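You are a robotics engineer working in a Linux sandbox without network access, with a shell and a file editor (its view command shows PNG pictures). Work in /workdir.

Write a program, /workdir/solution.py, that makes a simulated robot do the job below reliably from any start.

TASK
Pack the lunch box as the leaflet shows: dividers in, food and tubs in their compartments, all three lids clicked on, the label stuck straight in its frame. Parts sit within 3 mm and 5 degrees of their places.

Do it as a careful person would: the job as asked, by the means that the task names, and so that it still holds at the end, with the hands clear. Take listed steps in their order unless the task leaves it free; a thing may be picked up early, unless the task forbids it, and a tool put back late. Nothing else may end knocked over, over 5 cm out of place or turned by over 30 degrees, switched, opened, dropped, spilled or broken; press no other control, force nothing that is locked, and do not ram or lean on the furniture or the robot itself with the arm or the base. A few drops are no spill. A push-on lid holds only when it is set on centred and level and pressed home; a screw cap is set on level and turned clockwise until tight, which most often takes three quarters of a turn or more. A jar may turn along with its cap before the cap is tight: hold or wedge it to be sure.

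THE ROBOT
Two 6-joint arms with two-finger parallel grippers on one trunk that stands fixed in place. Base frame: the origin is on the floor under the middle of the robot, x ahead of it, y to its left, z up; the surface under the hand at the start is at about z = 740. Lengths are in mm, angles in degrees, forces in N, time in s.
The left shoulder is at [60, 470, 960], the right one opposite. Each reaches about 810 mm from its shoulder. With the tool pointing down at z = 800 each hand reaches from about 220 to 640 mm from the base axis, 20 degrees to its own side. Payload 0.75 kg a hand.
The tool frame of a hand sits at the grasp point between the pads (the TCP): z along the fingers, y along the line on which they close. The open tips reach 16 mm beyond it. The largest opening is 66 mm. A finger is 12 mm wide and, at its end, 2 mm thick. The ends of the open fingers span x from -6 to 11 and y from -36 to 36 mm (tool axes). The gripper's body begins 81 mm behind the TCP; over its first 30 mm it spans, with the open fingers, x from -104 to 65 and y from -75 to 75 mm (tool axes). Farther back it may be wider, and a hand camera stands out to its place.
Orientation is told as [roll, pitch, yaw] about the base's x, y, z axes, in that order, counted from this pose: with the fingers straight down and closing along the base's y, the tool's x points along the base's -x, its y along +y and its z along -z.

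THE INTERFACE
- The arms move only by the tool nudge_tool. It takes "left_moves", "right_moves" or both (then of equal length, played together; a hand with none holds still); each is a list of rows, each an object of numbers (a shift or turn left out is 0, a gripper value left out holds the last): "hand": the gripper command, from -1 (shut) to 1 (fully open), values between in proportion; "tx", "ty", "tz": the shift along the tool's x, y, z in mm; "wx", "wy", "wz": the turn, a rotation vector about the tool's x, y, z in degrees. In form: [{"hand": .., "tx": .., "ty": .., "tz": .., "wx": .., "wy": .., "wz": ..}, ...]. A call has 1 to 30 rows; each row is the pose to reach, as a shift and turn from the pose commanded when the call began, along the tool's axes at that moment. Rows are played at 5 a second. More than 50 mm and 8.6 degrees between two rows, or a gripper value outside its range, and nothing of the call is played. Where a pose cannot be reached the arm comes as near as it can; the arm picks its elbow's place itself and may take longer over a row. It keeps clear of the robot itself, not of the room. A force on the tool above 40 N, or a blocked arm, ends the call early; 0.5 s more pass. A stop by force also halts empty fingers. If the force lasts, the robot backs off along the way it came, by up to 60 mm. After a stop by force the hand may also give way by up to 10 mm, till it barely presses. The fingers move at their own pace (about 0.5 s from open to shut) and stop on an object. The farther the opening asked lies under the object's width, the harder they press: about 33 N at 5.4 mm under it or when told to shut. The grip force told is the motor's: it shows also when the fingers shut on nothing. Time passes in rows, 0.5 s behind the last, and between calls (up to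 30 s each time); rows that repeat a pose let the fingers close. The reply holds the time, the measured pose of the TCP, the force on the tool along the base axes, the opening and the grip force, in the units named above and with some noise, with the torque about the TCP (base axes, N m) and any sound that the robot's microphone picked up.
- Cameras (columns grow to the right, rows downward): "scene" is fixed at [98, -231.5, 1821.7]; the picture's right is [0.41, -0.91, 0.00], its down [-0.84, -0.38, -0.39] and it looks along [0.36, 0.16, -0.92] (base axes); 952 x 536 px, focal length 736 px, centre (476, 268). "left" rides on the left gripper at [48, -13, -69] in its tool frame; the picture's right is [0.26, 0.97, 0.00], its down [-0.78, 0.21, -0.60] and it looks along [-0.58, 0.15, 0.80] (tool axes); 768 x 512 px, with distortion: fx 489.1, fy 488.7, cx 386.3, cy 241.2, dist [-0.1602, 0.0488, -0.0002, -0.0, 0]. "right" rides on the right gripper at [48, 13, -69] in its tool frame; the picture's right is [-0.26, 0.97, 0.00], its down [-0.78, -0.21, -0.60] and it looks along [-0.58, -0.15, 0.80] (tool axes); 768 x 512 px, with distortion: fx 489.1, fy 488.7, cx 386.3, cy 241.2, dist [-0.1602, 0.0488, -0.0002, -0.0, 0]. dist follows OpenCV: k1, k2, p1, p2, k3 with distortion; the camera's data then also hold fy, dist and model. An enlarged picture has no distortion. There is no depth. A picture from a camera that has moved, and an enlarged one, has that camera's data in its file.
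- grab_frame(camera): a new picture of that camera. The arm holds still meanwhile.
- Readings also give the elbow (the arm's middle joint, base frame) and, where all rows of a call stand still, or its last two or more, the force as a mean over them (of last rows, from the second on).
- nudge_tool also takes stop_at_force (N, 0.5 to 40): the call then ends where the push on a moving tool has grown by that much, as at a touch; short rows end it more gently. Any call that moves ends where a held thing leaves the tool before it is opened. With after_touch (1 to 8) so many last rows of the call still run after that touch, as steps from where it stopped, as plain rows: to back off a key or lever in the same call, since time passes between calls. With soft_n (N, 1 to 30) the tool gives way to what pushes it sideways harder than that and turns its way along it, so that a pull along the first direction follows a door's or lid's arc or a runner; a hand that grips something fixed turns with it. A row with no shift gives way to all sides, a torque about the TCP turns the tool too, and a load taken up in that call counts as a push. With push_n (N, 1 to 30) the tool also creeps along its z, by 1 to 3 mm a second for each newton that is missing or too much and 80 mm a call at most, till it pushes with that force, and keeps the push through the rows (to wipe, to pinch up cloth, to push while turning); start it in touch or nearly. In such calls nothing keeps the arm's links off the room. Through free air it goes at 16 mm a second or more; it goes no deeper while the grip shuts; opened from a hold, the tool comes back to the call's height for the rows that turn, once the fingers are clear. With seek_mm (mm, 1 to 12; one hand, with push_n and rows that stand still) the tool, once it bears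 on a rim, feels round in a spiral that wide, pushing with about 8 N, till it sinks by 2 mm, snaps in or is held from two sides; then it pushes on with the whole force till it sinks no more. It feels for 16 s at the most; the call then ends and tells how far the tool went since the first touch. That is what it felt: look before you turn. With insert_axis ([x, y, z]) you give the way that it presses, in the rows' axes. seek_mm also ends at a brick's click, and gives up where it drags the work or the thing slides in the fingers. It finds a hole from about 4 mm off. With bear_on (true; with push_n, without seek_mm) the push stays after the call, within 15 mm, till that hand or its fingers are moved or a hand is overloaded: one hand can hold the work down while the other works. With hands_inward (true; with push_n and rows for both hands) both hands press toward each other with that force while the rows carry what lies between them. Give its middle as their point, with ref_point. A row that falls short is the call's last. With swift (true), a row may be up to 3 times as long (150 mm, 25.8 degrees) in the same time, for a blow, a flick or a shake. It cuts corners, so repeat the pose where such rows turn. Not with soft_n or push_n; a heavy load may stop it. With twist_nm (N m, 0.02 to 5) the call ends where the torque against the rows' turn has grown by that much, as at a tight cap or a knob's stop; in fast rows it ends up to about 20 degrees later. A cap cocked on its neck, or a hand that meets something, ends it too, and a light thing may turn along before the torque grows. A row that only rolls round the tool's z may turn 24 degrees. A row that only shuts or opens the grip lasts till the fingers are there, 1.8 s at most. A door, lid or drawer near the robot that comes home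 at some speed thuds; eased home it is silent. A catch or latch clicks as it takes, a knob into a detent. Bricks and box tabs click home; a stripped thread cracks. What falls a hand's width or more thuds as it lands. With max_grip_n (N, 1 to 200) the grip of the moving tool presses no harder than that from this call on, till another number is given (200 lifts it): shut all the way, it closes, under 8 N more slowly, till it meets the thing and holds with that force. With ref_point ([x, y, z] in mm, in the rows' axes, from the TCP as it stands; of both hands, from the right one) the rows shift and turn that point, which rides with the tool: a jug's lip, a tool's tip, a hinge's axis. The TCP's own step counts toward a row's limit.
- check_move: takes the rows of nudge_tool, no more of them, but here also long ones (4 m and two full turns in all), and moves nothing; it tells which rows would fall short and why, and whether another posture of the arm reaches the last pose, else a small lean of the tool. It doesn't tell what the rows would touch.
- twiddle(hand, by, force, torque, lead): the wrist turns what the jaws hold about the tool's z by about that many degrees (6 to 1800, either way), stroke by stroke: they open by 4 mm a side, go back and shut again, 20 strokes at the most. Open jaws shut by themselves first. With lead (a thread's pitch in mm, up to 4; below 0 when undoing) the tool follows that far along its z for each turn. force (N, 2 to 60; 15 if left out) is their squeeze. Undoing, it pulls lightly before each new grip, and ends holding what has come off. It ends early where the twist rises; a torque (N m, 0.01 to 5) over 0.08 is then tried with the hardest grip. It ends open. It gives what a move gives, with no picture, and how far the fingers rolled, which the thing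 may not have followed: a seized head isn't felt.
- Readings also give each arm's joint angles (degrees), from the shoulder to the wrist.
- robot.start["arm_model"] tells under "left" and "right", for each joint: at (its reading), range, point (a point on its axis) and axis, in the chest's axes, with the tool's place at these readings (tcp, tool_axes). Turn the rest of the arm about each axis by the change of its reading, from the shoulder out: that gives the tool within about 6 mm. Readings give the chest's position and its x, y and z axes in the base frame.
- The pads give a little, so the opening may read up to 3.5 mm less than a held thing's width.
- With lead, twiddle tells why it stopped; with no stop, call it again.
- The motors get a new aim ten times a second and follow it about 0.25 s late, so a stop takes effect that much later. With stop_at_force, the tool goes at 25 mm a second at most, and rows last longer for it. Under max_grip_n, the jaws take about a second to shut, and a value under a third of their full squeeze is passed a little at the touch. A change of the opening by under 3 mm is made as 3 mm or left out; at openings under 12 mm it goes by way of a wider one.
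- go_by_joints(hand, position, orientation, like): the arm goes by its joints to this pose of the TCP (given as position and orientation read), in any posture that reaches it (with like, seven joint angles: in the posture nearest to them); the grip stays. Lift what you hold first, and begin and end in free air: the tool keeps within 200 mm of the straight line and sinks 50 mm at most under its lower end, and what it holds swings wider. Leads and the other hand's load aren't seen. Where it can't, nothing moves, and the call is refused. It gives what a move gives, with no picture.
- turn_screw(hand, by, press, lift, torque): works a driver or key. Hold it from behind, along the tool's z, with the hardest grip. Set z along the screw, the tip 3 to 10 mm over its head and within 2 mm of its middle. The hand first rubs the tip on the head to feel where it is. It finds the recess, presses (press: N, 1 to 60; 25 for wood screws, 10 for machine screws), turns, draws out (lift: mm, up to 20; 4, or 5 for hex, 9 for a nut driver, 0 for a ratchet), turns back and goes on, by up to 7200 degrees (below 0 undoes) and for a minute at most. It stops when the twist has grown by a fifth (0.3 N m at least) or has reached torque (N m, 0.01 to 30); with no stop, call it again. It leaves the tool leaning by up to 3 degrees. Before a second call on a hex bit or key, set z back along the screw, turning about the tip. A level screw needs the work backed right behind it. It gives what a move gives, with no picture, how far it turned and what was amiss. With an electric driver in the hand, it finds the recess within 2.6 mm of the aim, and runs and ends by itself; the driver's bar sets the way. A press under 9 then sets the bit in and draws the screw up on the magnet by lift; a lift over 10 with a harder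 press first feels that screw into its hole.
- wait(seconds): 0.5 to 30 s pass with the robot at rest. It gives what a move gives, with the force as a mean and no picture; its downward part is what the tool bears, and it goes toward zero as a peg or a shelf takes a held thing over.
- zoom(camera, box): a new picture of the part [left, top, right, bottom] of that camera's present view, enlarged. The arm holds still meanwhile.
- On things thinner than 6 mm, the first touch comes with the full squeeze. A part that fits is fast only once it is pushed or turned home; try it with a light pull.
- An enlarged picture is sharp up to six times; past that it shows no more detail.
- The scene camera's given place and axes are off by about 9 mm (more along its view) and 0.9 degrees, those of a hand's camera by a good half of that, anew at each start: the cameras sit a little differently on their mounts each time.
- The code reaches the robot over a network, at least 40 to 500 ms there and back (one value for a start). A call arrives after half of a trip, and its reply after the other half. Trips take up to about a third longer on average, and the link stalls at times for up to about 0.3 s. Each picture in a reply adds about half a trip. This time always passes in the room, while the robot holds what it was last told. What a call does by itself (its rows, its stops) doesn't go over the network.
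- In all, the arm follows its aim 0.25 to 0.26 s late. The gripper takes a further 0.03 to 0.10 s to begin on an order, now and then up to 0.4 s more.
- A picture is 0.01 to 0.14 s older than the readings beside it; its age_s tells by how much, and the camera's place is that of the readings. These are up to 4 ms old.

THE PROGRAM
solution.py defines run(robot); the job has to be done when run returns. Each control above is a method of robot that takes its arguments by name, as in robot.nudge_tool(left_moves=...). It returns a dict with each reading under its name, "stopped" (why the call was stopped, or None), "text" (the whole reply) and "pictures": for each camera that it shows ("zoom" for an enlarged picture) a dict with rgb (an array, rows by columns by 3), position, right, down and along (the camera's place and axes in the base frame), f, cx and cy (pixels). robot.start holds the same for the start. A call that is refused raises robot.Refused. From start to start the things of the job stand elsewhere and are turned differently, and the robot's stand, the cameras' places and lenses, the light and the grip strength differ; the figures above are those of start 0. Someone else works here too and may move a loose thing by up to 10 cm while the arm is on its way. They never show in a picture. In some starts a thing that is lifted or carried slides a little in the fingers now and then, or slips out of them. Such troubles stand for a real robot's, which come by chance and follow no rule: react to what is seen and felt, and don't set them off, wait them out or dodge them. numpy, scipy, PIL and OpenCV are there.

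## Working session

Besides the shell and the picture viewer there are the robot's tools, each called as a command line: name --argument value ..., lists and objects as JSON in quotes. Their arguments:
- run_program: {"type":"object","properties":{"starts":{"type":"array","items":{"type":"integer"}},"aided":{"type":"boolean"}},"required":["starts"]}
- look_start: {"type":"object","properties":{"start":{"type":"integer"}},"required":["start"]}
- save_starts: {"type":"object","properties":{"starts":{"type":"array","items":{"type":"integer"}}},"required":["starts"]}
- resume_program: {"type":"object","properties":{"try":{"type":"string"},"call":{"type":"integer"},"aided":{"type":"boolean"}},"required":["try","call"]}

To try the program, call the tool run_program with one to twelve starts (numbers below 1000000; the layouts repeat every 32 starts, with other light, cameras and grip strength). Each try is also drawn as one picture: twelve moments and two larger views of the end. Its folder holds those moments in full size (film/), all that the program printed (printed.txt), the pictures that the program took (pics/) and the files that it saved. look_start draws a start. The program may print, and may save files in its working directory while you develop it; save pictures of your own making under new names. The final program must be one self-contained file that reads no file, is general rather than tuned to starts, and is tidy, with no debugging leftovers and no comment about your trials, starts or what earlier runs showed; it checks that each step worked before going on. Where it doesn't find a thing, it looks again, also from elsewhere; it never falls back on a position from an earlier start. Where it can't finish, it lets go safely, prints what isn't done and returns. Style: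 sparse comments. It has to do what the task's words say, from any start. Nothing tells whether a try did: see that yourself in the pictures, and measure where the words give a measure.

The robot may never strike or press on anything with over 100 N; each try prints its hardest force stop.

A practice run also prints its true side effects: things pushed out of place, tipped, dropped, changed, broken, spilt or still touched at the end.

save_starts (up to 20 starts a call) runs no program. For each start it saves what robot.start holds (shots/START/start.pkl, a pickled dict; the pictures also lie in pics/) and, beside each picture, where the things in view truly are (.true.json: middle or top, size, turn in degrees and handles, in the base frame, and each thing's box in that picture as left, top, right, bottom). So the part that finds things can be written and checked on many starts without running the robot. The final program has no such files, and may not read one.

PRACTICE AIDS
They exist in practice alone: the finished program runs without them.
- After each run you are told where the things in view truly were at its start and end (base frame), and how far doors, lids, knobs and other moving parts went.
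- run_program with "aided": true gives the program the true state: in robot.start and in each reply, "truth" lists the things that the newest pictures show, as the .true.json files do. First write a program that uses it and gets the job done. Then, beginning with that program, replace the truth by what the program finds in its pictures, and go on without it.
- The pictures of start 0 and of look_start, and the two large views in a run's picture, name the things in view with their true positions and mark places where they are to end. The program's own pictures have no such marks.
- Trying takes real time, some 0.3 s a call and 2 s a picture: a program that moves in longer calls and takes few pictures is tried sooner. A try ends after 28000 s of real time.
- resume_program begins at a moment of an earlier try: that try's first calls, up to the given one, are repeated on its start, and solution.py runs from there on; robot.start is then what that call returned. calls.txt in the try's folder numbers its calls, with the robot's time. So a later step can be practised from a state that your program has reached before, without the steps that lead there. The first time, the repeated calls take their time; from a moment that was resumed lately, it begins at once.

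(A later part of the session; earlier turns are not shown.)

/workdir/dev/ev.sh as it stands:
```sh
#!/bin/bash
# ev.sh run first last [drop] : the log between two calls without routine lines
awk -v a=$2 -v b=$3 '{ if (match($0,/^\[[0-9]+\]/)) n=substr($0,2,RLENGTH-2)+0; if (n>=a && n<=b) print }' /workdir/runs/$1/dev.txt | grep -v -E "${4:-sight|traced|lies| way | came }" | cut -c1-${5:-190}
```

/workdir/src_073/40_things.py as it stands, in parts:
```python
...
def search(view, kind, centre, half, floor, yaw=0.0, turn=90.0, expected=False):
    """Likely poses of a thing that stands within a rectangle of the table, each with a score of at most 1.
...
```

```bash
cd /workdir && cat src/50_plan.py && cat src/40_things.py
```

```text
# ---------------------------------------------------------------- room and grasps

PAD = np.array([3.0, 0.0, 11.0])
HAND_BODY = [((-32, 28), (-75, 75), (-105, -81)), ((-45, 40), (-45, 45), (-215, -105)), ((38, 62), (-25, 25), (-84, -60)),
             ((-104, -45), (-24, 24), (-135, -97))]


def finger(gap, side, depths):
    return np.vstack([block(np.linspace(-1.45 - 0.35 * t, 8.47 + 0.2 * t, 4),
                            side * (gap / 2 + np.array([0.094 * t, 1.5 + 0.44 * min(t, 58)])), [16 - t]) for t in depths])


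@functools.lru_cache(64)
def hand_points(gap):
    """Points on the hand's surface, in tool axes."""
    depths = np.r_[0:48:1.5, 48:98:7]
    body = [block(*(np.linspace(a, b, int((b - a) / 25) + 2) for a, b in part)) for part in HAND_BODY]
    return np.vstack([finger(gap, 1, depths), finger(gap, -1, depths)] + body)


def arm_parts(arm, q):
    """The arm as convex bodies."""
    tool, q = arm.forward(q), q + arm.offset
    elbow = arm.shoulder + arm.upper * (rz(arm.sense * q[0]) @ ry(q[1] + arm.crook))[:, 2]
    cube = block(*[(-38, 38)] * 3)
    return ([tool(finger(arm.width, side, np.arange(0, 98, 4))) for side in (1, -1)]
            + [tool(np.vstack([block((-15, 0, 21), side * (arm.width / 2 + np.array([0.08 * (16 - z), 16, 31])), [z])
                               for z in (-30, -55, -81)])) for side in (1, -1)]
            + [tool(block(*part)) for part in HAND_BODY]
            + [np.vstack([elbow + cube, end + cube]) for end in (arm.shoulder, tool([0, 0, -arm.hand]))])


class Solid:
    """A block that stands on the origin of its pose; corner rounds its upright edges and bevel its level ones."""

    def __init__(self, pose, a, b, height, corner=0.0, bevel=0.0):
        self.pose, self.half = pose * Pose([0, 0, height / 2]), np.array([a, b, height / 2])
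        self.corner, self.bevel = corner, bevel

    def distance(self, points):
        d = np.abs((points - self.pose.p) @ self.pose.R) - self.half + [self.corner, self.corner, self.bevel]
        out = np.maximum(d, 0)
        flat = np.hypot(out[..., 0], out[..., 1]) + np.minimum(d[..., :2].max(-1), 0) - self.corner + self.bevel
        return np.hypot(np.maximum(flat, 0), out[..., 2]) + np.minimum(np.maximum(flat, d[..., 2]), 0) - self.bevel

    def corners(self):
        return self.pose(block(*[(-h, h) for h in self.half]))


PLATFORM = Solid(standing(-124, 0, 0), 300, 650, 862)


def solid_of(kind, pose):
    return Solid(pose, *kind.half, kind.height, kind.corner, 11.0 * (kind.rough > 1.5))


def walls(pose, a, b, height, thickness):
    return ([Solid(pose * Pose([s * (a - thickness / 2), 0, 0]), thickness / 2, b, height) for s in (1, -1)]
            + [Solid(pose * Pose([0, s * (b - thickness / 2), 0]), a, thickness / 2, height) for s in (1, -1)])


def clearance(poses, points, solids, most=30.0):
    """For each pose, how near its points come to any of the solids."""
    cloud = np.array([pose(points) for pose in poses])
    least = np.full(len(poses), most)
    for solid in solids:
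        extent = np.abs(solid.pose.R) @ solid.half + most
        low = cloud[..., 2].min(0) < solid.pose.p[2] + extent[2]
        if low.any():
            near = (np.abs(cloud[:, low, :2] - solid.pose.p[:2]) < extent[:2]).all(-1).any(1)
            least[near] = np.minimum(least[near], solid.distance(cloud[near][:, low]).min(1))
    return least


@functools.lru_cache(None)
def grasps(kind):
    """Tool poses in the thing's axes, each as (cost, on taking it, once it hangs in the fingers)."""
    spots, rolls, pitches = [(0, 0, 0, 0), (1.5, 0, 3, 0), (4, 0, 5.5, 0)], [0], range(-40, 41, 10)
    upright = kind in (LONG, SHORT)
    if kind in (TUB_LID, CAPPED_TUB, RADISH, SAUCE):
        spots, pitches = spots[:1 if kind.rough > 1 else 3], [*pitches, -35, 35, -45, 45]
    elif upright:
        spots = [(abs(x) / 25, x, 0, 0) for x in ((0, -40, 40) if kind is LONG else (-24, 24))]
        rolls, pitches = [0, -4, 4, -8, 8, -13, 13, -18, 18, -24, 24, -30, 30], range(-30, 31, 10)
    elif kind is BIG_LID:
        spots, pitches = [(0, x, 0, 90) for x in HANDLES], range(-30, 31, 10)
    elif kind.rough > 1.5:
        rolls, pitches = [0, -12, 12, -20, 20, -23, 23] if kind.round else [0, -6, 6], [*pitches, -5, 5]
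    options = []
    for (cost, x, z, yaw), pitch, roll in itertools.product(spots, pitches, rolls):
        if abs(roll) * z > 100:
            continue
        rise = abs(roll) / 5 + min(5, abs(roll) / 2.6) if upright else abs(roll) / 9 + min(abs(pitch) / 14, 2.1) * (kind is TUB_LID)
        taking = standing(x, 0, kind.hold + z + rise, yaw) * Pose(R=rx(roll) @ ry(pitch) @ DOWNWARD) * Pose(-PAD)
        hanging = standing(x, 0, kind.hold) * Pose(R=ry(pitch) @ DOWNWARD) * Pose(-PAD) if upright else taking
        cost += (pitch / 15) ** 2 + abs(pitch) / 20 + abs(roll) * (1 if upright else (1 + z) / 8)
        options.append((cost, taking, hanging))
    return sorted(options, key=lambda entry: entry[0])


def turns(kind, pose):
    return [pose * Pose(R=rz(angle)) for angle in range(0, 360, 15 if kind.round else 180)]


def reach_cost(arm, tool, rise):
    """What speaks against a posture, and its joint angles; None where the tool can't be there and rise from it."""
    span = max(norm(tool.up(z)([0, 0, -arm.hand]) - arm.shoulder) for z in (0, rise))
    spare = arm.upper + arm.fore - span
    q = arm.joints(tool, None, 4, np.array([8, 1, 8, 8, 8, 8])) if 4 < spare < 385 else None
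    if q is None or q[4] < 10:
        return None
    stretch = max(0, 14 - spare) ** 2 / 8 + max(0, 30 - spare) ** 2 / 120 + max(0, 70 - spare) / 25
    return stretch + max(0, 16 - q[4]) / 4 + (q[5] / 140) ** 4 + (q[3] / 60) ** 2, q


def stances(arm, poses, grasp, points, solids, soft):
    """The poses of a thing at which this grasp is possible, as (cost, pose, joint angles)."""
    options = [(pose, reach_cost(arm, pose * grasp, TABLE + 65 - pose.p[2])) for pose in poses]
    options = [(pose, *found) for pose, found in options if found]
    if not options:
        return []
    tools = [pose * grasp for pose, _, _ in options]
    room, far = clearance(tools, points, solids, 8.0), clearance(tools, points, soft, 15.0)
    return [(cost + 0.5 * max(0, 5 - r) ** 2 + (15 - f) / 10, pose, q)
            for (pose, cost, q), r, f in zip(options, room, far) if r > -0.7]


class Plan:
    """One arm takes a thing and sets it down at the pose end. The tool's poses are in the thing's axes."""

    def __init__(self, cost, arm, taking, hanging, end, gap):
        self.cost, self.arm, self.taking, self.hanging, self.end, self.gap = cost, arm, taking, hanging, end, gap


def grip_width(kind):
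    """The opening at which the fingers touch a thing."""
    return 14.0 if kind is BIG_LID else min(2 * kind.half[1], kind.width + 3.5 - (kind.rough > 1.5))


def best_plan(arms, kind, start, end, solids, soft, margins=(7, 4.5), dislike=None):
    """The cheapest way to bring a thing from start to end; margins are the fingers' play on each side as they take it."""
    best, narrow = None, hand_points(min(OPENING, grip_width(kind) + 2))
    near = norm(start.p - end.p) < 15
    for (cost, taking, hanging), arm in itertools.product(grasps(kind), arms):
        if best and cost > best.cost:
            break
        ends = [entry for entry in stances(arm, turns(kind, end), hanging, narrow, solids, soft)
                if not best or cost + entry[0] < best.cost]
        lean = 180 - hanging.tilt
        for extra, margin in enumerate(margins if ends else ()):
            gap = min(OPENING, grip_width(kind) + 2 * margin)
            low = max(0, 3.2 - taking(hand_points(gap))[:, 2].min())
            starts = stances(arm, turns(kind, start), taking, np.vstack([hand_points(gap), narrow]), solids, soft)
            for (a, first, p), (b, last, q) in itertools.product(starts, ends):
                total = cost + 1.5 * extra + 2 * low ** 2 + a + b + abs(p[5] - q[5]) / 120 * (1 + lean / 8)
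                total += (dislike(arm, q) if dislike else 0) + 4 * (near and abs(p[5] - q[5]) > 12)
                if not best or total < best.cost:
                    turn = start.inv() * first
                    total += 3 * (kind in (CROQUETTE, RIB) and abs(wrap(last.yaw - turn.yaw - end.yaw)) > 90)
                    if not best or total < best.cost:
                        best = Plan(total, arm, turn * taking, turn * hanging, last * turn.inv(), gap)
            if starts and not low and min(entry[0] for entry in starts) < 1.5:
                break
    return best


def rolling_plan(arms, kind, start, foot, solids, soft):
    """Rolls a round thing on its spot until its foot points down, or as far that way as a hand can."""
    best, gap = None, grip_width(kind) + 16
    points = np.vstack([hand_points(gap), hand_points(grip_width(kind))])
    starts = [standing(*start.p, bearing(foot) + turn) for turn in (0, -15, 15)]

    def options(arm, flip, poses, sense, height):
        for pitch in (0, 15, 25, 33, 40, 46, 52):
            grasp = Pose(UP * height, ry(sense * pitch) @ rz(flip) @ DOWNWARD) * Pose(-PAD)
            if grasp(points[points[:, 2] < -30])[:, 2].min() > 16:
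                yield from ((*entry, grasp) for entry in stances(arm, poses, grasp, points, solids, soft))

    def lean(way):
        return np.degrees(np.arccos(np.clip(-way[2], -1, 1)))

    for arm, flip in itertools.product(arms, (0, 180)):
        for (a, first, p, taking), (b, last, q, hanging) in itertools.product(
                options(arm, flip, starts, -1, kind.hold), options(arm, flip, turns(kind, start), 1, kind.half[0])):
            rest = lean((last * hanging).R @ (first * taking).R.T @ foot)
            cost = a + b + np.abs(p - q).max() / 60 + rest / 2
            if rest < max(28, lean(foot) - 60) and (not best or cost < best.cost):
                turn = start.inv() * first
                best = Plan(cost, arm, turn * taking, turn * hanging, last * turn.inv(), gap)
    return best


# ---------------------------------------------------------------- things

FLOOR = 4.0
TRAY = np.array([144.0, 84.5, 12.0])
HANDLES = (-78, 78)
LYING = np.array([6.0, 6.0, 0.01, 0.01, 0.01, 8.0])


def block(xs, ys, zs):
    return np.array(list(itertools.product(xs, ys, zs)), float)


def turned(*rings):
    return np.vstack([circle(radius, z, 48)[0] for radius, z in rings])


def lump(a, b, height, power, upright):
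    """A superellipsoid."""
    ring = circle(1, 0, 48)[0]
    ring = ring / (np.abs(ring) ** power).sum(1, keepdims=True) ** (1 / power) * [a, b, 0]
    return np.vstack([ring * (1 - abs(t) ** upright) ** (1 / upright) + UP * (1 + t) * height / 2
                      for t in np.sin(np.linspace(-1.45, 1.45, 13))])


def silhouette(hull, eye, step):
    """The outline of a convex body, seen from a place."""
    middle = hull.mean(0)
    rays = unit(hull - eye)
    sight = unit(rays.mean(0))
    side = unit(np.cross(sight, [0.3, 0.9, 0.1]))
    flat = rays @ np.array([side, np.cross(sight, side)]).T * (norm(middle - eye) / np.maximum(rays @ sight, 0.1))[:, None]
    order = cv2.convexHull(np.float32(flat), returnPoints=False).ravel()
    order = np.r_[order, order[0]]
    way = np.r_[0, np.cumsum(np.linalg.norm(np.diff(flat[order], axis=0), axis=1))]
    marks = np.arange(step / 2, way[-1], step)
    points = np.column_stack([np.interp(marks, way, hull[order, k]) for k in range(3)])
    along = unit(np.diff(hull[order], axis=0))[np.searchsorted(way, marks) - 1]
    outward = unit(np.cross(along, points - eye))
    outward *= np.sign(((points - middle) * outward).sum(1))[:, None]
    return np.stack([points, outward, np.cross(unit(points - eye), outward)])


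class Kind:
    """A convex shape that stands on its origin and is gripped across its y.

    colour: red against the table's brightness, green over red and blue over red, then how far each of these and its
    mottling may stray. channels: the mix of colours in which it is brighter than its ground, by at least contrast.
    marks: edges to use in place of its silhouette. rough: how far its true outline strays, in mm. sharp: the share of
    its outline that has to lie on edges. hold: the height of the grip. width: the opening that the fingers read on it.
    """

    def __init__(self, name, hull, colour=None, channels=(0, 0, -1), contrast=0.2, marks=None, rough=1.0,
                 sharp=None, round=False, squeeze=200.0, hold=14.0, width=2.0):
        self.name, self.hull, self.colour, self.channels, self.contrast = name, hull, colour, channels, contrast
        self.marks, self.rough, self.round, self.squeeze, self.hold = marks, rough, round, squeeze, hold
        self.half, self.height = np.ptp(hull[:, :2], axis=0) / 2, hull[:, 2].max()
        self.corner = 0.0 if len(hull) == 8 else self.half[1] * (1.0 if round else 0.6)
        self.level = self.height / 2 if marks is None else marks[0, 0, 2]
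        self.boxed, self.width, self.sharp = self, width, sharp or 0.3 + 0.3 / rough ** 2

    def outline(self, pose, eye):
        """In the thing's own axes."""
        if self.marks is not None:
            return self.marks
        return silhouette(self.hull, pose.inv()(eye), 1.0 + self.half[0] / 60)

    def image(self, rgb, brightness):
        return rgb @ np.float32(self.channels) / np.float32(brightness * self.contrast)

    def traced(self, view, pose):
        """The pose nearby at which the outline lies on the picture's edges, or None."""
        pose, fitting, visible = fit_pose(self, pose, [view], reach=2.5)
        dbg("      traced", self.name, pose.p, "%.1f fit %.2f vis %.2f like %.2f" % (pose.yaw, fitting, visible, self.likeness(view, pose)), truth_of("", pose.p))
        needed = 0.8 if self is BIG_LID and pose.p[2] < TABLE + 10 else self.sharp
        return pose if fitting > needed and visible > 0.2 else None

    def likeness(self, view, pose):
        """How well the colour at a pose suits this kind, from 0 to 1."""
        ring = circle(1, 0, 16)[0] * np.r_[self.half, 0]
        points = pose(np.vstack([ring * part for part in (0.5, 0.6, 0.7)]) + UP * 0.85 * self.height)
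        uv = view.project(points[view.shows(points)])
        if self.colour is None or len(uv) < 8:
            return float(self.colour is None)
        colours = np.array([view.sample(view.rgb[..., k], uv) for k in range(3)]) + 3
        r, g, b = np.median(colours, 1)
        mottle = np.divide(*np.percentile(colours.sum(0), (85, 15)))
        miss = np.log(np.array([r / view.brightness, g / r, b / r, mottle]) / (*self.colour[0], 1)) / self.colour[1]
        return float(np.exp(-0.5 * miss @ miss))


class Divider(Kind):
    """Known by its bright top face and its ends."""

    def __init__(self, name, length):
        a = length / 2
        super().__init__(name, block((-a, a), (-1.5, 1.5), (0, 40)), ((0.75, 0.36, 0.23), (0.6, 0.35, 0.6, 9)), (1, -1, 0),
                         0.1, rectangle(a, 1.5, 40, 0.7, 2.5), hold=23)

    def outline(self, pose, eye):
        sides = silhouette(self.hull, pose.inv()(eye), 1.5)
        return joined([self.marks, sides[:, (np.abs(sides[0, :, 0]) > self.half[0] - 0.01) & (sides[0, :, 2] > 5)]])

    def slid(self, view, pose, reach):
        """Its long edges fit anywhere along it. Returns the shift at which its ends fit too, how well, and the gain."""
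        fits = [fit_pose(self, pose * Pose([x, 0, 0]), [view], [2, 1.5, 0.01, 0.01, 0.01, 0.7], 2.5)
                for x in sorted(range(-reach, reach + 1, 4), key=abs)]
        best, fitting, _ = max(fits, key=lambda fit: fit[1] - 0.002 * norm(fit[0].p - pose.p))
        return Pose([pose.inv()(best.p)[0], 0, 0]), fitting, fitting - fits[0][1]

    def traced(self, view, pose):
        pose = super().traced(view, pose)
        shift, fitting, _ = self.slid(view, pose, 32) if pose else (None, 0, 0)
        return super().traced(view, pose * shift) if fitting > 0.8 else None


class Crumbed(Kind):
    """Known by how vivid it is, which its shadow doesn't change."""

    def image(self, rgb, brightness):
        return vividness(rgb, 2, brightness) / 0.25

    def foot(self, view, pose):
        """Where a round one's foot points if it has tumbled, else None. The foot alone is free of crumbs."""
        middle, scale = pose(UP * self.height / 2), view.pixels_per_mm(pose.p)
        body = np.float32(cv2.erode(np.uint8(self.image(view.rgb, view.brightness) > 1.6) * ~view.hidden, np.ones((5, 5))))

        def blurred(image, mm):
            return cv2.GaussianBlur(image * body, (0, 0), mm * scale) / (cv2.GaussianBlur(body, (0, 0), mm * scale) + 1e-3)

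        level = np.log(view.rgb[..., :2].sum(2) + 20)
        grain = blurred(np.abs(blurred(level, 0.25) - blurred(level, 0.6)), 1.2)
        ways = unit(np.array([heading(137.5 * k) * np.sqrt(1 - z * z) + UP * z for k, z in enumerate(np.linspace(-1, 1, 1500))]))
        facing = ways @ unit(view.pose.p - middle)
        uv = view.project(middle + self.half[0] * ways)
        shown = (facing > 0.1) & (view.sample(body, uv, 0) > 0.99)
        if shown.sum() < 150:
            return None
        grain = view.sample(grain, uv[shown])
        smooth = np.clip(2 - 5 * grain / np.percentile(grain, 90), -1, 1) * facing[shown] ** 0.5
        scores = (ways @ ways[shown].T > 0.55) @ smooth / shown.sum()
        dbg("      foot", ways[scores.argmax()], "%.3f" % scores.max(), shown.sum())
        return ways[scores.argmax()] if scores.max() > 0.008 else None


class Glazed(Kind):
    """Known from above by its upper half, since the lower one mirrors the ground."""

    def outline(self, pose, eye):
        eye = pose.inv()(eye)
        return silhouette(self.hull[self.hull[:, 2] > 0.51 * self.height * (unit(eye)[2] > 0.82)], eye, 1.5)


class ClearLid(Kind):
    """Its edges are bright or dark by what they mirror, so only their direction counts."""

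    def outline(self, pose, eye):
        return joined([self.marks, silhouette(self.hull * 0.965, pose.inv()(eye), 1.5)])

    def traced(self, view, pose):
        down, across = np.gradient(cv2.GaussianBlur(self.image(view.rgb, view.brightness), (0, 0), 1.5))
        lines = np.dstack([down ** 2 - across ** 2, -2 * down * across]) / (down ** 2 + across ** 2 + 0.015)[..., None]
        lines = cv2.GaussianBlur(lines, (0, 0), 1.2) * ~view.hidden[..., None]
        points, _, along = placed(pose, self.outline(pose, view.pose.p))
        u, v = unit(view.project(points + along) - view.project(points)).T
        steps = np.arange(-12, 12.1, 0.75)
        shifts = block(steps, steps, range(-3, 4))
        met = cv2.remap(lines, np.float32(view.project(points + shifts[:, None])), None, cv2.INTER_LINEAR)
        scores = (met * np.column_stack([u * u - v * v, 2 * u * v])).sum(2).mean(1)
        shift = shifts[scores.argmax()]
        dbg("      traced", shift, "%.2f of %.2f" % (scores.max(), view.shows(points + shift).mean()))
        return pose.shifted(shift * [1, 1, 0]) if scores.max() > 0.48 * max(0.4, view.shows(points + shift).mean()) else None


class Lidded(Kind):
    """A clear lid over the box, known by being cooler in colour than all round it."""

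    def __init__(self, name, hull, hold):
        super().__init__(name, hull, rough=1.3, round=True, squeeze=12.0, hold=hold, width=55.2)
        self.level = self.height - 5.5

    def outline(self, pose, eye):
        return silhouette(self.hull[self.hull[:, 2] >= self.height - 11] * [0.96, 0.96, 1], pose.inv()(eye), 1.5)

    def image(self, rgb, brightness):
        return -vividness(rgb, 2, brightness) / 0.05


class OpenBox(Kind):
    def outline(self, pose, eye):
        return rim_lines(pose.inv()(eye))


class Band(Kind):
    """The label's red band, without its lettering."""

    def image(self, rgb, brightness):
        return cv2.morphologyEx(vividness(rgb, 1, brightness), cv2.MORPH_CLOSE, np.ones((9, 9))).clip(0.15) / 0.25


def vividness(rgb, channel, brightness):
    return (rgb[..., 0] - rgb[..., channel]) / (rgb[..., 0] + rgb[..., channel] + np.float32(0.1 * brightness))


LONG = Divider("long divider", 239)
SHORT = Divider("short divider", 170)
CROQUETTE = Crumbed("croquette", lump(34, 26.2, 28.5, 2.5, 2.8) + [0.6, -1.1, 0], ((1.25, 0.56, 0.2), (0.4, 0.25, 0.6, 2)),
                    rough=3, squeeze=4.0, width=43.2)
RIB = Glazed("rib", lump(31.1, 19.4, 29, 4.7, 3.9) + [0.2, 0.2, 0], ((0.52, 0.5, 0.46), (0.5, 0.4, 0.5, 3)),
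             rough=2, squeeze=4.0, width=36.0)
BITE = Crumbed("chicken bite", lump(17.9, 17.9, 27, 2, 2.7), ((0.9, 0.48, 0.22), (0.4, 0.25, 0.6, 2)),
               rough=3, round=True, squeeze=4.0, width=31.8)
ROLL = Kind("rice roll", turned((18.5, 0), (18.5, 22)), ((1.5, 1, 1), (0.3, 0.1, 0.12, 1.5)), (0, 0, 1),
            marks=circle(17.7, 22, 80), round=True, squeeze=4.0, hold=15, width=32.5)
RADISH = Kind("radish tub", turned((22, 0), (25, 30)), ((1.48, 1.01, 0.84), (0.3, 0.1, 0.22, 0.5)), (0, 1, -1), 0.08,
              circle(24.8, 30, 100), sharp=0.5, round=True, squeeze=8.0, hold=22, width=47.5)
SAUCE = Kind("sauce tub", RADISH.hull, ((0.64, 0.36, 0.28), (0.5, 0.35, 0.5, 1)), (1, -0.5, -0.5), 0.1,
             RADISH.marks, round=True, squeeze=8.0, hold=22, width=47.5)
TUB_LID = ClearLid("tub lid", turned((29, 0), (29, 11)), ((1.03, 1, 1), (0.25, 0.06, 0.08, 0.2)), (0.33, 0.34, 0.33), 0.03,
                   circle(25.7, 10.5, 100), rough=1.3, round=True, squeeze=12.0, hold=7, width=55.2)
TUB_LID.boxed = Lidded("tub lid", TUB_LID.hull, TUB_LID.hold)
CAPPED_TUB = Lidded("closed tub", turned((22, 0), (29, 24), (29, 35)), 31)
BIG_LID = Kind("big lid", block((-127, 127), (-92.5, 92.5), (0, 12)), None, (0, 0.3, 0.7), 0.12, frame_marks(32.3, 42.3, 12),
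               hold=22.5, width=13.1)
LABEL = Kind("label", block((-25, 25), (-35, 35), (0, 0.2)), ((1.65, 1, 1), (0.35, 0.12, 0.15, 9)), (1, 0, 0),
             marks=rectangle(25, 35, 0, 1.5, 1.5), sharp=0.8)
BAND = Band("band", block((-25, 25), (-8.55, 8.55), (0, 0.2)), marks=rectangle(25, 8.55, 0, 1, 1))
CLOSED_BOX = Kind("box", block((-127, 127), (-92.5, 92.5), (0, 53.5)), None, BIG_LID.channels, BIG_LID.contrast,
                  frame_marks(32.3, 42.3, 53.5))
LUNCH_BOX = OpenBox("box", block((-123, 123), (-88.5, 88.5), (0, 50)), None, (0.33, 0.34, 0.33), 0.12, RIM_LINE)


class Thing:
    """Its place is in the box's axes; so is its seat, once it lies in the box."""

    def __init__(self, kind, x=0.0, y=0.0, z=FLOOR, yaw=0.0):
        self.kind, self.place = kind, standing(x, y, z, yaw)
        self.box = self.seat = self.last = self.foot = None
        self.tries = self.placings = self.dips = self.falls = self.limit = 0

    @property
    def pose(self):
        return self.box.pose * self.seat if self.box else self.seat

    @property
    def slotted(self):
        return bool(self.box) and isinstance(self.kind, Divider)

    @property
    def look(self):
        return self.kind.boxed if self.box else self.kind

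    def put(self, pose, box=None):
        self.box, self.seat = box, box.pose.inv() * pose if box else pose

    def lose(self, where=None):
        self.last = self.pose if where is None else Pose(where, (self.pose or self.last).R)
        self.put(None)

    def shown(self, view):
        """The share of its outline that a view shows."""
        return view.shows(self.pose(self.look.outline(self.pose, view.pose.p)[0])).mean()

    def miss(self):
        """How far it lies from its place, in mm and in degrees."""
        if not self.box:
            return np.inf, np.inf
        shift, turn = norm((self.seat.p - self.place.p)[:2]), abs(wrap(self.seat.yaw - self.place.yaw, 180))
        if self.foot is not None:
            return shift, 90
        return (0, 0) if self.slotted and shift < 2.8 and turn < 1 else (shift, turn * (not self.kind.round))


def search(view, kind, centre, half, floor, yaw=0.0, turn=90.0, expected=False):
    """Likely poses of a thing that stands within a rectangle of the table, each with a score of at most 1.

    Where the thing is expected, its colour counts for less and nearness to the middle for a little.
    """
    step, found, eye = 1.5, [], view.pose.p
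    half = np.broadcast_to(half, 2)
    counts = np.ceil(half / 90).astype(int)
    tile = half / counts
    reach = int(norm(kind.half) / step) + 16
    yaws = [0] if kind.round else yaw + np.linspace(-turn, turn, 2 * int(turn * kind.half.max() / kind.rough / 130) + 3)
    image = kind.image(view.rgb, view.brightness)
    # Squaring a direction makes it the same as its opposite.
    power = 2 if isinstance(kind, ClearLid) else 1
    for index in itertools.product(*map(range, counts)):
        middle = np.r_[centre[:2] - half + (2 * np.array(index) + 1) * tile, floor + kind.level]
        top, seen, grid = view.flat(image, middle[:2], tile + reach * step, middle[2], step)
        seen = np.float32(cv2.erode(seen.view(np.uint8), np.ones((3, 3))))
        if not seen.any():
            continue
        blur = max(0.8, 0.6 * kind.rough)
        slope = np.dstack(np.gradient(cv2.GaussianBlur(top, (0, 0), blur))) @ np.complex64([1, 1j])
        slope = (slope / (np.abs(slope) + 0.2 / blur)) ** power * seen
        best, best_yaw = np.zeros(top.shape), np.zeros(top.shape)
        for angle in yaws:
            pose = standing(*middle[:2], floor, angle)
            outline = placed(pose, kind.outline(pose, eye))
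            # At this coarse step a thin bright line looks wider than it is.
            outline[0] += 0.6 * outline[1]
            points, beside, ahead = (eye + (p - eye) * (middle[2] - eye[2]) / (p[:, 2:] - eye[2])
                                     for p in (outline[0], outline[0] + outline[1], outline[0] + outline[2]))
            outward = np.cross(unit(ahead - points), UP)
            inward = (outward @ [1, 1j, 0] * np.sign(((points - beside) * outward).sum(1))) ** power
            ends = np.abs(outline[1] @ pose.R[:, 0]) > 0.5
            weight = (1 + ends * len(ends) / max(1, ends.sum()) * isinstance(kind, Divider))
            kernel = np.zeros((3, 2 * reach + 1, 2 * reach + 1), np.float32)
            cells = tuple(np.clip(np.round((points - middle)[:, :2] / step).astype(int) + reach, 0, 2 * reach).T)
            for layer, values in zip(kernel, (inward.real, inward.imag, 1)):
                np.add.at(layer, cells, values * weight / weight.sum())
            score = cv2.filter2D(slope.real.copy(), -1, kernel[0]) + cv2.filter2D(slope.imag.copy(), -1, kernel[1])
            score /= np.sqrt(np.maximum(cv2.filter2D(seen, -1, kernel[2]), 0.2))
            best_yaw[score > best] = angle
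            best = np.maximum(best, score)
        best -= 0.05 * expected * (((grid - middle)[..., :2] / tile) ** 2).sum(-1)
        peaks = (best == cv2.dilate(best, np.ones((7, 7)))) & (best > 0.15)
        for i, j in np.argwhere(peaks[reach:-reach, reach:-reach]) + reach:
            pose = standing(*grid[i, j, :2], floor, best_yaw[i, j])
            found.append((best[i, j] * max(0.35 * expected, kind.likeness(view, pose)) ** 0.5, pose))
    return sorted(found, key=lambda entry: -entry[0])


def fit_pose(kind, pose, views, sigma=LYING, reach=5.0, pivot=None):
    """Lays a thing's outline on the pictures; sigma is in the axes of the pivot, or else the thing's own.

    Returns the pose, the share of the outline in sight that lies on an edge, and the share in sight.
    """
    pivot = pivot or pose
    rest = pivot.inv() * pose

    def moved(x):
        return pivot * Pose(x[:3], rot(x[3:6])) * rest

    def grown(outline, x):
        return placed(moved(x), np.stack([outline[0] + x[6] * outline[1], outline[1], outline[2]]))

    scale = max(view.pixels_per_mm(pose.p) for view in views)
    images = [cv2.GaussianBlur(kind.image(view.rgb, view.brightness), (0, 0), max(0.5, 0.2 * kind.rough * scale))
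              for view in views]
    sigma = np.r_[sigma[:3], np.multiply(sigma[3:], 0.001 if kind.round else 1), 0.1 * kind.rough]
    x, least = np.zeros(7), 0.3 / max(1.0, 0.25 * kind.rough * scale)
    for mm in (reach, max(reach / 2, kind.rough), kind.rough, kind.rough):
        outlines = [kind.outline(moved(x), view.pose.p) for view in views]
        parts = [(view, image, least, lambda y, outline=outline: grown(outline, y))
                 for view, image, outline in zip(views, images, outlines)]
        x, _, hits, in_sight = fit_edges(parts, sigma, [max(2.0, round(mm * scale))], x, max(0.6, 0.6 * (kind.rough - 1) * scale))
    dbg('      fit', kind.name, x, hits, in_sight) if globals().get('VERBOSE') else 0
    return moved(x), hits / max(in_sight, 10), in_sight / sum(outline.shape[1] for outline in outlines)
```

```bash
cd /workdir && dev/ev.sh 073_start115 360 440 'XXXX' 170 | head -110
```

```text
[360]       sight box [338.62 -10.49 740.  ] -90.0 score 1 fit 1.00 vis 1.00 [([341.0, -11.0, 765.0], 90.0, 0)]
[361]       way [-0.42 -2.08 -2.78 -0.32  0.71  0.01]
[362]       came [ 3.06 -0.99 -5.25 -0.63 -0.01 -0.19]
[364]    above [-0.35 -0.43 -0.07  0.03 -0.05  0.04]
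[364]    lies long divider 0.95 0 0 [-0.11  0.  ] ('true', array([ 0., -1.,  0.]), 0, 0)
[364]    lies short divider 0.84 0 0 [-0.    0.84] ('true', array([ 0., -1.,  0.]), 0, 0)
[364]    lies short divider 0.87 0 0 [-0.   -0.19] ('true', array([ 0., -1.,  0.]), 0, 0)
[364]       traced croquette [381.42  68.49 744.  ] -91.4 fit 0.99 vis 0.61 like 0.90 [([383.0, 68.0, 759.0], -90.0, 0)]
[364]    lies croquette True [ 0.99 -0.24] -1.4 ('true', array([ 1. , -1. ,  0.8]), 0, 0)
[364]       traced rib [382.16 -11.06 744.  ] -89.1 fit 1.00 vis 0.50 like 0.89 [([384.0, -12.0, 758.0], -90.0, 0)]
[364]    lies rib True [0.54 0.55] 1.0 ('true', array([ 1. ,  0. , -0.4]), 0, 0)
[364]       traced chicken bite [400.65 -71.45 744.  ] 0.0 fit 0.97 vis 0.67 like 0.89 [([402.0, -71.0, 758.0], -173.0, 0)]
[364]    lies chicken bite True [-0.08  0.56] 0.0 ('true', array([-1. , -0.5,  0.5]), -83, 0)
== checkpoint 364 t 926.2
[365]       came [ 0.13  2.91 -1.88 -0.19 -0.02  0.27]
[367]       traced chicken bite [242.45 326.1  744.  ] 0.0 fit 1.00 vis 1.00 like 0.88 [([245.0, 325.0, 758.0], -83.0, 0)]
[367]       traced chicken bite [234.52 392.31 744.  ] 0.0 fit 1.00 vis 1.00 like 0.91 [([237.0, 392.0, 758.0], -83.0, 0)]
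[368] chicken bite left boxed cost 26.1 lean 41 [ 400.06 -110.53  744.  ] [ 51.49  31.83 120.19 -15.49  66.56 148.91] [ 62.71  56.56  65.08 -30.75  20.03  24.22]
[369]       way [-1.4   4.57 -3.92  0.38  0.61  0.05]
[370]       came [ 2.3   4.27 -1.27  0.67 -0.27 -0.02]
[371]       traced chicken bite [242.65 324.75 744.  ] -0.0 fit 0.86 vis 1.00 like 0.70 [([245.0, 325.0, 758.0], -83.0, 0)]
[371]    spot [ 0.2  -1.35  0.  ]
[373]       lower [-0.49  0.07 -0.5   0.21  0.03 -0.01] [0.2 0.5 2.5]
[375]    grip [-0.5  -0.12 -0.61  0.09 -0.03  0.03] width 31.3 force 4.4
[377]       way [-0.17  3.64 -6.44  1.11  0.42  0.13]
[378]       came [-0.22  1.55 -4.91  0.55  0.21 -0.09]
[379]       sight box [338.77 -10.32 740.  ] -90.0 score 1 fit 0.97 vis 0.56 [([341.0, -11.0, 765.0], 90.0, 0)]
[380]    trim [ 0.12  0.15 -0.08  0.02  0.01  0.02] 28 28
[380]    in hand [ 0.55  0.14 -0.83 -0.   -0.    0.  ] fit 1.04 vis 0.67 [ 399.01 -107.8   798.55] -150.2 0.7 [([402.0, -110.0, 812.0], 126.0, 1)]
[384]       lower [-1.12  0.58 -1.75  0.    0.22  0.05] [-3.3  7.5  2.4]
[385]       lower [-0.74 -0.19 -1.57  0.14  0.1  -0.14] [-4.2  8.   3.3]
[386]       lower [ 1.46 -3.67  8.09 -0.84 -0.2   0.09] [-3.5  8.3  9.6]
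[386]    mishap the left hand met something on its way down
[388]       lower [ 1.04 -3.28  8.06 -0.83 -0.19 -0.12] [0.  0.  8.8]
[388]    mishap the left hand met something on its way down
[390]       lower [ 1.29 -2.37  7.63 -0.4  -0.52 -0.23] [-0.7  2.  10.5]
[390]    mishap the left hand met something on its way down
[392]       lower [ 1.57 -2.88  7.41 -0.69 -0.31  0.01] [-1.3 -0.6 12.3]
[392]    mishap the left hand met something on its way down
[394]       way [-2.18  0.17 -1.83  0.17  0.29 -0.4 ]
[395]       came [-0.54 -0.12  0.62 -0.23 -0.    0.32]
[396]       lower [ 1.55 -1.15  0.62 -0.   -0.17  0.04] [-2.2  3.2  1.8]
[397]    release [ 1.55 -1.35  2.12 -0.1  -0.15  0.04] [-0.5  0.9  0.7]
== checkpoint 400 t 1034.5
[401]       came [-0.34  2.05  0.06  0.41  0.14  0.15]
[403]       traced chicken bite [244.73 325.03 744.  ] 0.0 fit 1.00 vis 1.00 like 0.93 [([247.0, 324.0, 758.0], -84.0, 0)]
[403]       traced chicken bite [234.57 392.25 744.  ] 0.0 fit 1.00 vis 1.00 like 0.93 [([237.0, 392.0, 758.0], -83.0, 0)]
[404] chicken bite left boxed cost 25.9 lean 41 [ 400.32 -110.29  744.  ] [ 51.31  32.04 119.67 -15.58  66.83 148.72] [ 62.69  56.55  65.1  -30.83  20.04  24.33]
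[405]       way [ 0.92  0.24 -1.2   0.26 -0.1  -0.07]
[406]       came [ 1.44  2.04 -1.02  0.57 -0.19  0.04]
[407]       traced chicken bite [245.32 321.5  744.  ] -0.0 fit 0.70 vis 1.00 like 0.61 [([247.0, 324.0, 758.0], -84.0, 0)]
[407]    spot [ 0.59 -3.53  0.  ]
[409]       lower [ 0.7   0.03 -0.99  0.15  0.2  -0.07] [ 0.6 -1.6  2.6]
[411]    grip [ 0.8  -0.17 -1.3   0.03  0.14 -0.13] width 31.1 force 4.9
[413]       way [ 1.01  4.13 -6.39  1.05  0.27  0.56]
[414]       came [-0.62  2.71 -3.73  0.49  0.1  -0.3 ]
[415]       sight box [339.75 -13.07 740.  ] -90.3 score 1 fit 0.99 vis 0.56 [([342.0, -14.0, 765.0], 90.0, 0)]
[416]    trim [ 0.11  0.04  0.08 -0.   -0.    0.01] 28 28
[416]    in hand [-1.15  0.07 -0.38 -0.   -0.    0.  ] fit 1.02 vis 0.63 [ 399.37 -107.72  800.45] -150.4 0.5 [([403.0, -110.0, 814.0], 126.0, 1)]
[419]       lower [ 1.05  0.8  -2.03  0.18 -0.03  0.26] [0.6 0.7 2.7]
[420]       lower [-0.01 -0.18  0.28 -0.09  0.11  0.04] [-2.3  6.6  3.2]
[421]       lower [ 2.08 -4.26  9.21 -0.92 -0.29  0.1 ] [-1.7  6.2  8.3]
[421]    mishap the left hand met something on its way down
[423]       lower [ 2.17 -4.08  9.71 -0.93 -0.64  0.37] [ 0.8 -0.7  8.4]
[423]    mishap the left hand met something on its way down
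[425]       lower [ 2.63 -3.59  9.04 -1.27 -0.17 -0.01] [ 1.9 -2.7 10.9]
[425]    mishap the left hand met something on its way down
[427]       lower [ 2.58 -2.97  8.6  -0.92 -0.29  0.09] [-1.   3.4 13.1]
[427]    mishap the left hand met something on its way down
[429]       way [-2.22  1.17 -1.72  0.28  0.14 -0.45]
[430]       came [-0.13 -0.7  -1.05 -0.17 -0.11 -0.54]
[431]       lower [ 1.01  0.44 -0.58 -0.24 -0.22 -0.03] [-4.2  3.5  4.4]
[432]    release [ 1.11  0.34  1.02 -0.24 -0.22 -0.03] [ 0.6 -1.4 -1.6]
== checkpoint 435 t 1140.0
[436]       came [-0.26  2.39 -1.54  0.58  0.24  0.26]
[438]       traced chicken bite [246.61 324.82 744.  ] 0.0 fit 1.00 vis 1.00 like 0.90 [([249.0, 324.0, 758.0], -84.0, 0)]
[438]       traced chicken bite [234.55 392.34 744.  ] 0.0 fit 1.00 vis 1.00 like 0.90 [([237.0, 392.0, 758.0], -83.0, 0)]
[439] chicken bite left boxed cost 26.1 lean 41 [ 400.67 -113.42  744.  ] [ 51.09  32.17 119.37 -15.71  66.98 148.55] [ 62.72  57.09  63.97 -29.58  20.39  22.81]
[440]       way [ 1.77  2.42 -2.4   0.28  0.35  0.28]
```

```bash
cd /workdir && cat > dev/balks.py <<'EOF'
import glob,re,collections
rows=[]
for f in sorted(glob.glob('runs/0[5-7]*/dev.txt')):
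    cur=None
    for l in open(f):
        m=re.search(r'\] ([a-z ]+) (left|right) (boxed|relay) cost ([\d.]+) lean (\d+)',l)
        if m:
            cur=dict(f=f.split('/')[1],name=m[1],arm=m[2],kind=m[3],cost=float(m[4]),lean=int(m[5]),met=0,call=l.split(']')[0][1:]); rows.append(cur)
        elif cur and 'met something' in l: cur['met']+=1
for name in sorted({r['name'] for r in rows}):
    if 'divider' in name: continue
    out=[]
    for lo,hi in ((0,6),(6,12),(12,18),(18,24),(24,30),(30,999)):
        s=[r for r in rows if r['name']==name and r['kind']=='boxed' and lo<=r['cost']<hi]
        out.append('%d-%d: %d/%d/%d'%(lo,hi,len(s),sum(r['met']>0 for r in s),sum(r['met']>3 for r in s)))
    print('%-14s'%name,' | '.join(out))
print([ (r['f'],r['name'],r['call'],r['cost'],r['lean'],r['met']) for r in rows if r['met']>2 and 'divider' not in r['name']])
EOF
python3 dev/balks.py
```

```text
big lid        0-6: 73/14/0 | 6-12: 3/0/0 | 12-18: 0/0/0 | 18-24: 0/0/0 | 24-30: 0/0/0 | 30-999: 0/0/0
chicken bite   0-6: 55/0/0 | 6-12: 122/0/0 | 12-18: 59/0/0 | 18-24: 11/0/0 | 24-30: 10/9/9 | 30-999: 2/0/0
closed tub     0-6: 34/0/0 | 6-12: 11/0/0 | 12-18: 0/0/0 | 18-24: 0/0/0 | 24-30: 0/0/0 | 30-999: 0/0/0
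croquette      0-6: 0/0/0 | 6-12: 55/0/0 | 12-18: 22/1/0 | 18-24: 4/1/0 | 24-30: 0/0/0 | 30-999: 0/0/0
radish tub     0-6: 56/0/0 | 6-12: 5/0/0 | 12-18: 2/0/0 | 18-24: 0/0/0 | 24-30: 0/0/0 | 30-999: 0/0/0
rib            0-6: 63/0/0 | 6-12: 9/0/0 | 12-18: 9/0/0 | 18-24: 7/0/0 | 24-30: 1/0/0 | 30-999: 0/0/0
rice roll      0-6: 114/1/0 | 6-12: 20/0/0 | 12-18: 0/0/0 | 18-24: 0/0/0 | 24-30: 0/0/0 | 30-999: 0/0/0
sauce tub      0-6: 43/0/0 | 6-12: 12/0/0 | 12-18: 3/0/0 | 18-24: 0/0/0 | 24-30: 0/0/0 | 30-999: 0/0/0
tub lid        0-6: 71/0/0 | 6-12: 20/0/0 | 12-18: 13/0/0 | 18-24: 5/0/0 | 24-30: 1/0/0 | 30-999: 0/0/0
[('053_start13', 'chicken bite', '75', 0.4, 0, 4), ('053_start13', 'chicken bite', '176', 2.0, 0, 10), ('053_start20', 'chicken bite', '94', 1.5, 10, 4), ('053_start7', 'chicken bite', '68', 0.0, 0, 6), ('054_start35', 'chicken bite', '402', 1.8, 5, 4), ('073_start115', 'chicken bite', '368', 26.1, 41, 4), ('073_start115', 'chicken bite', '404', 25.9, 41, 4), ('073_start115', 'chicken bite', '439', 26.1, 41, 4), ('073_start115', 'chicken bite', '475', 26.2, 41, 4), ('073_start115', 'chicken bite', '512', 26.4, 41, 4), ('073_start115', 'chicken bite', '549', 26.6, 41, 4), ('073_start115', 'chicken bite', '584', 26.8, 41, 4), ('073_start115', 'chicken bite', '621', 27.0, 41, 4), ('073_start115', 'chicken bite', '659', 27.1, 41, 4)]
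```

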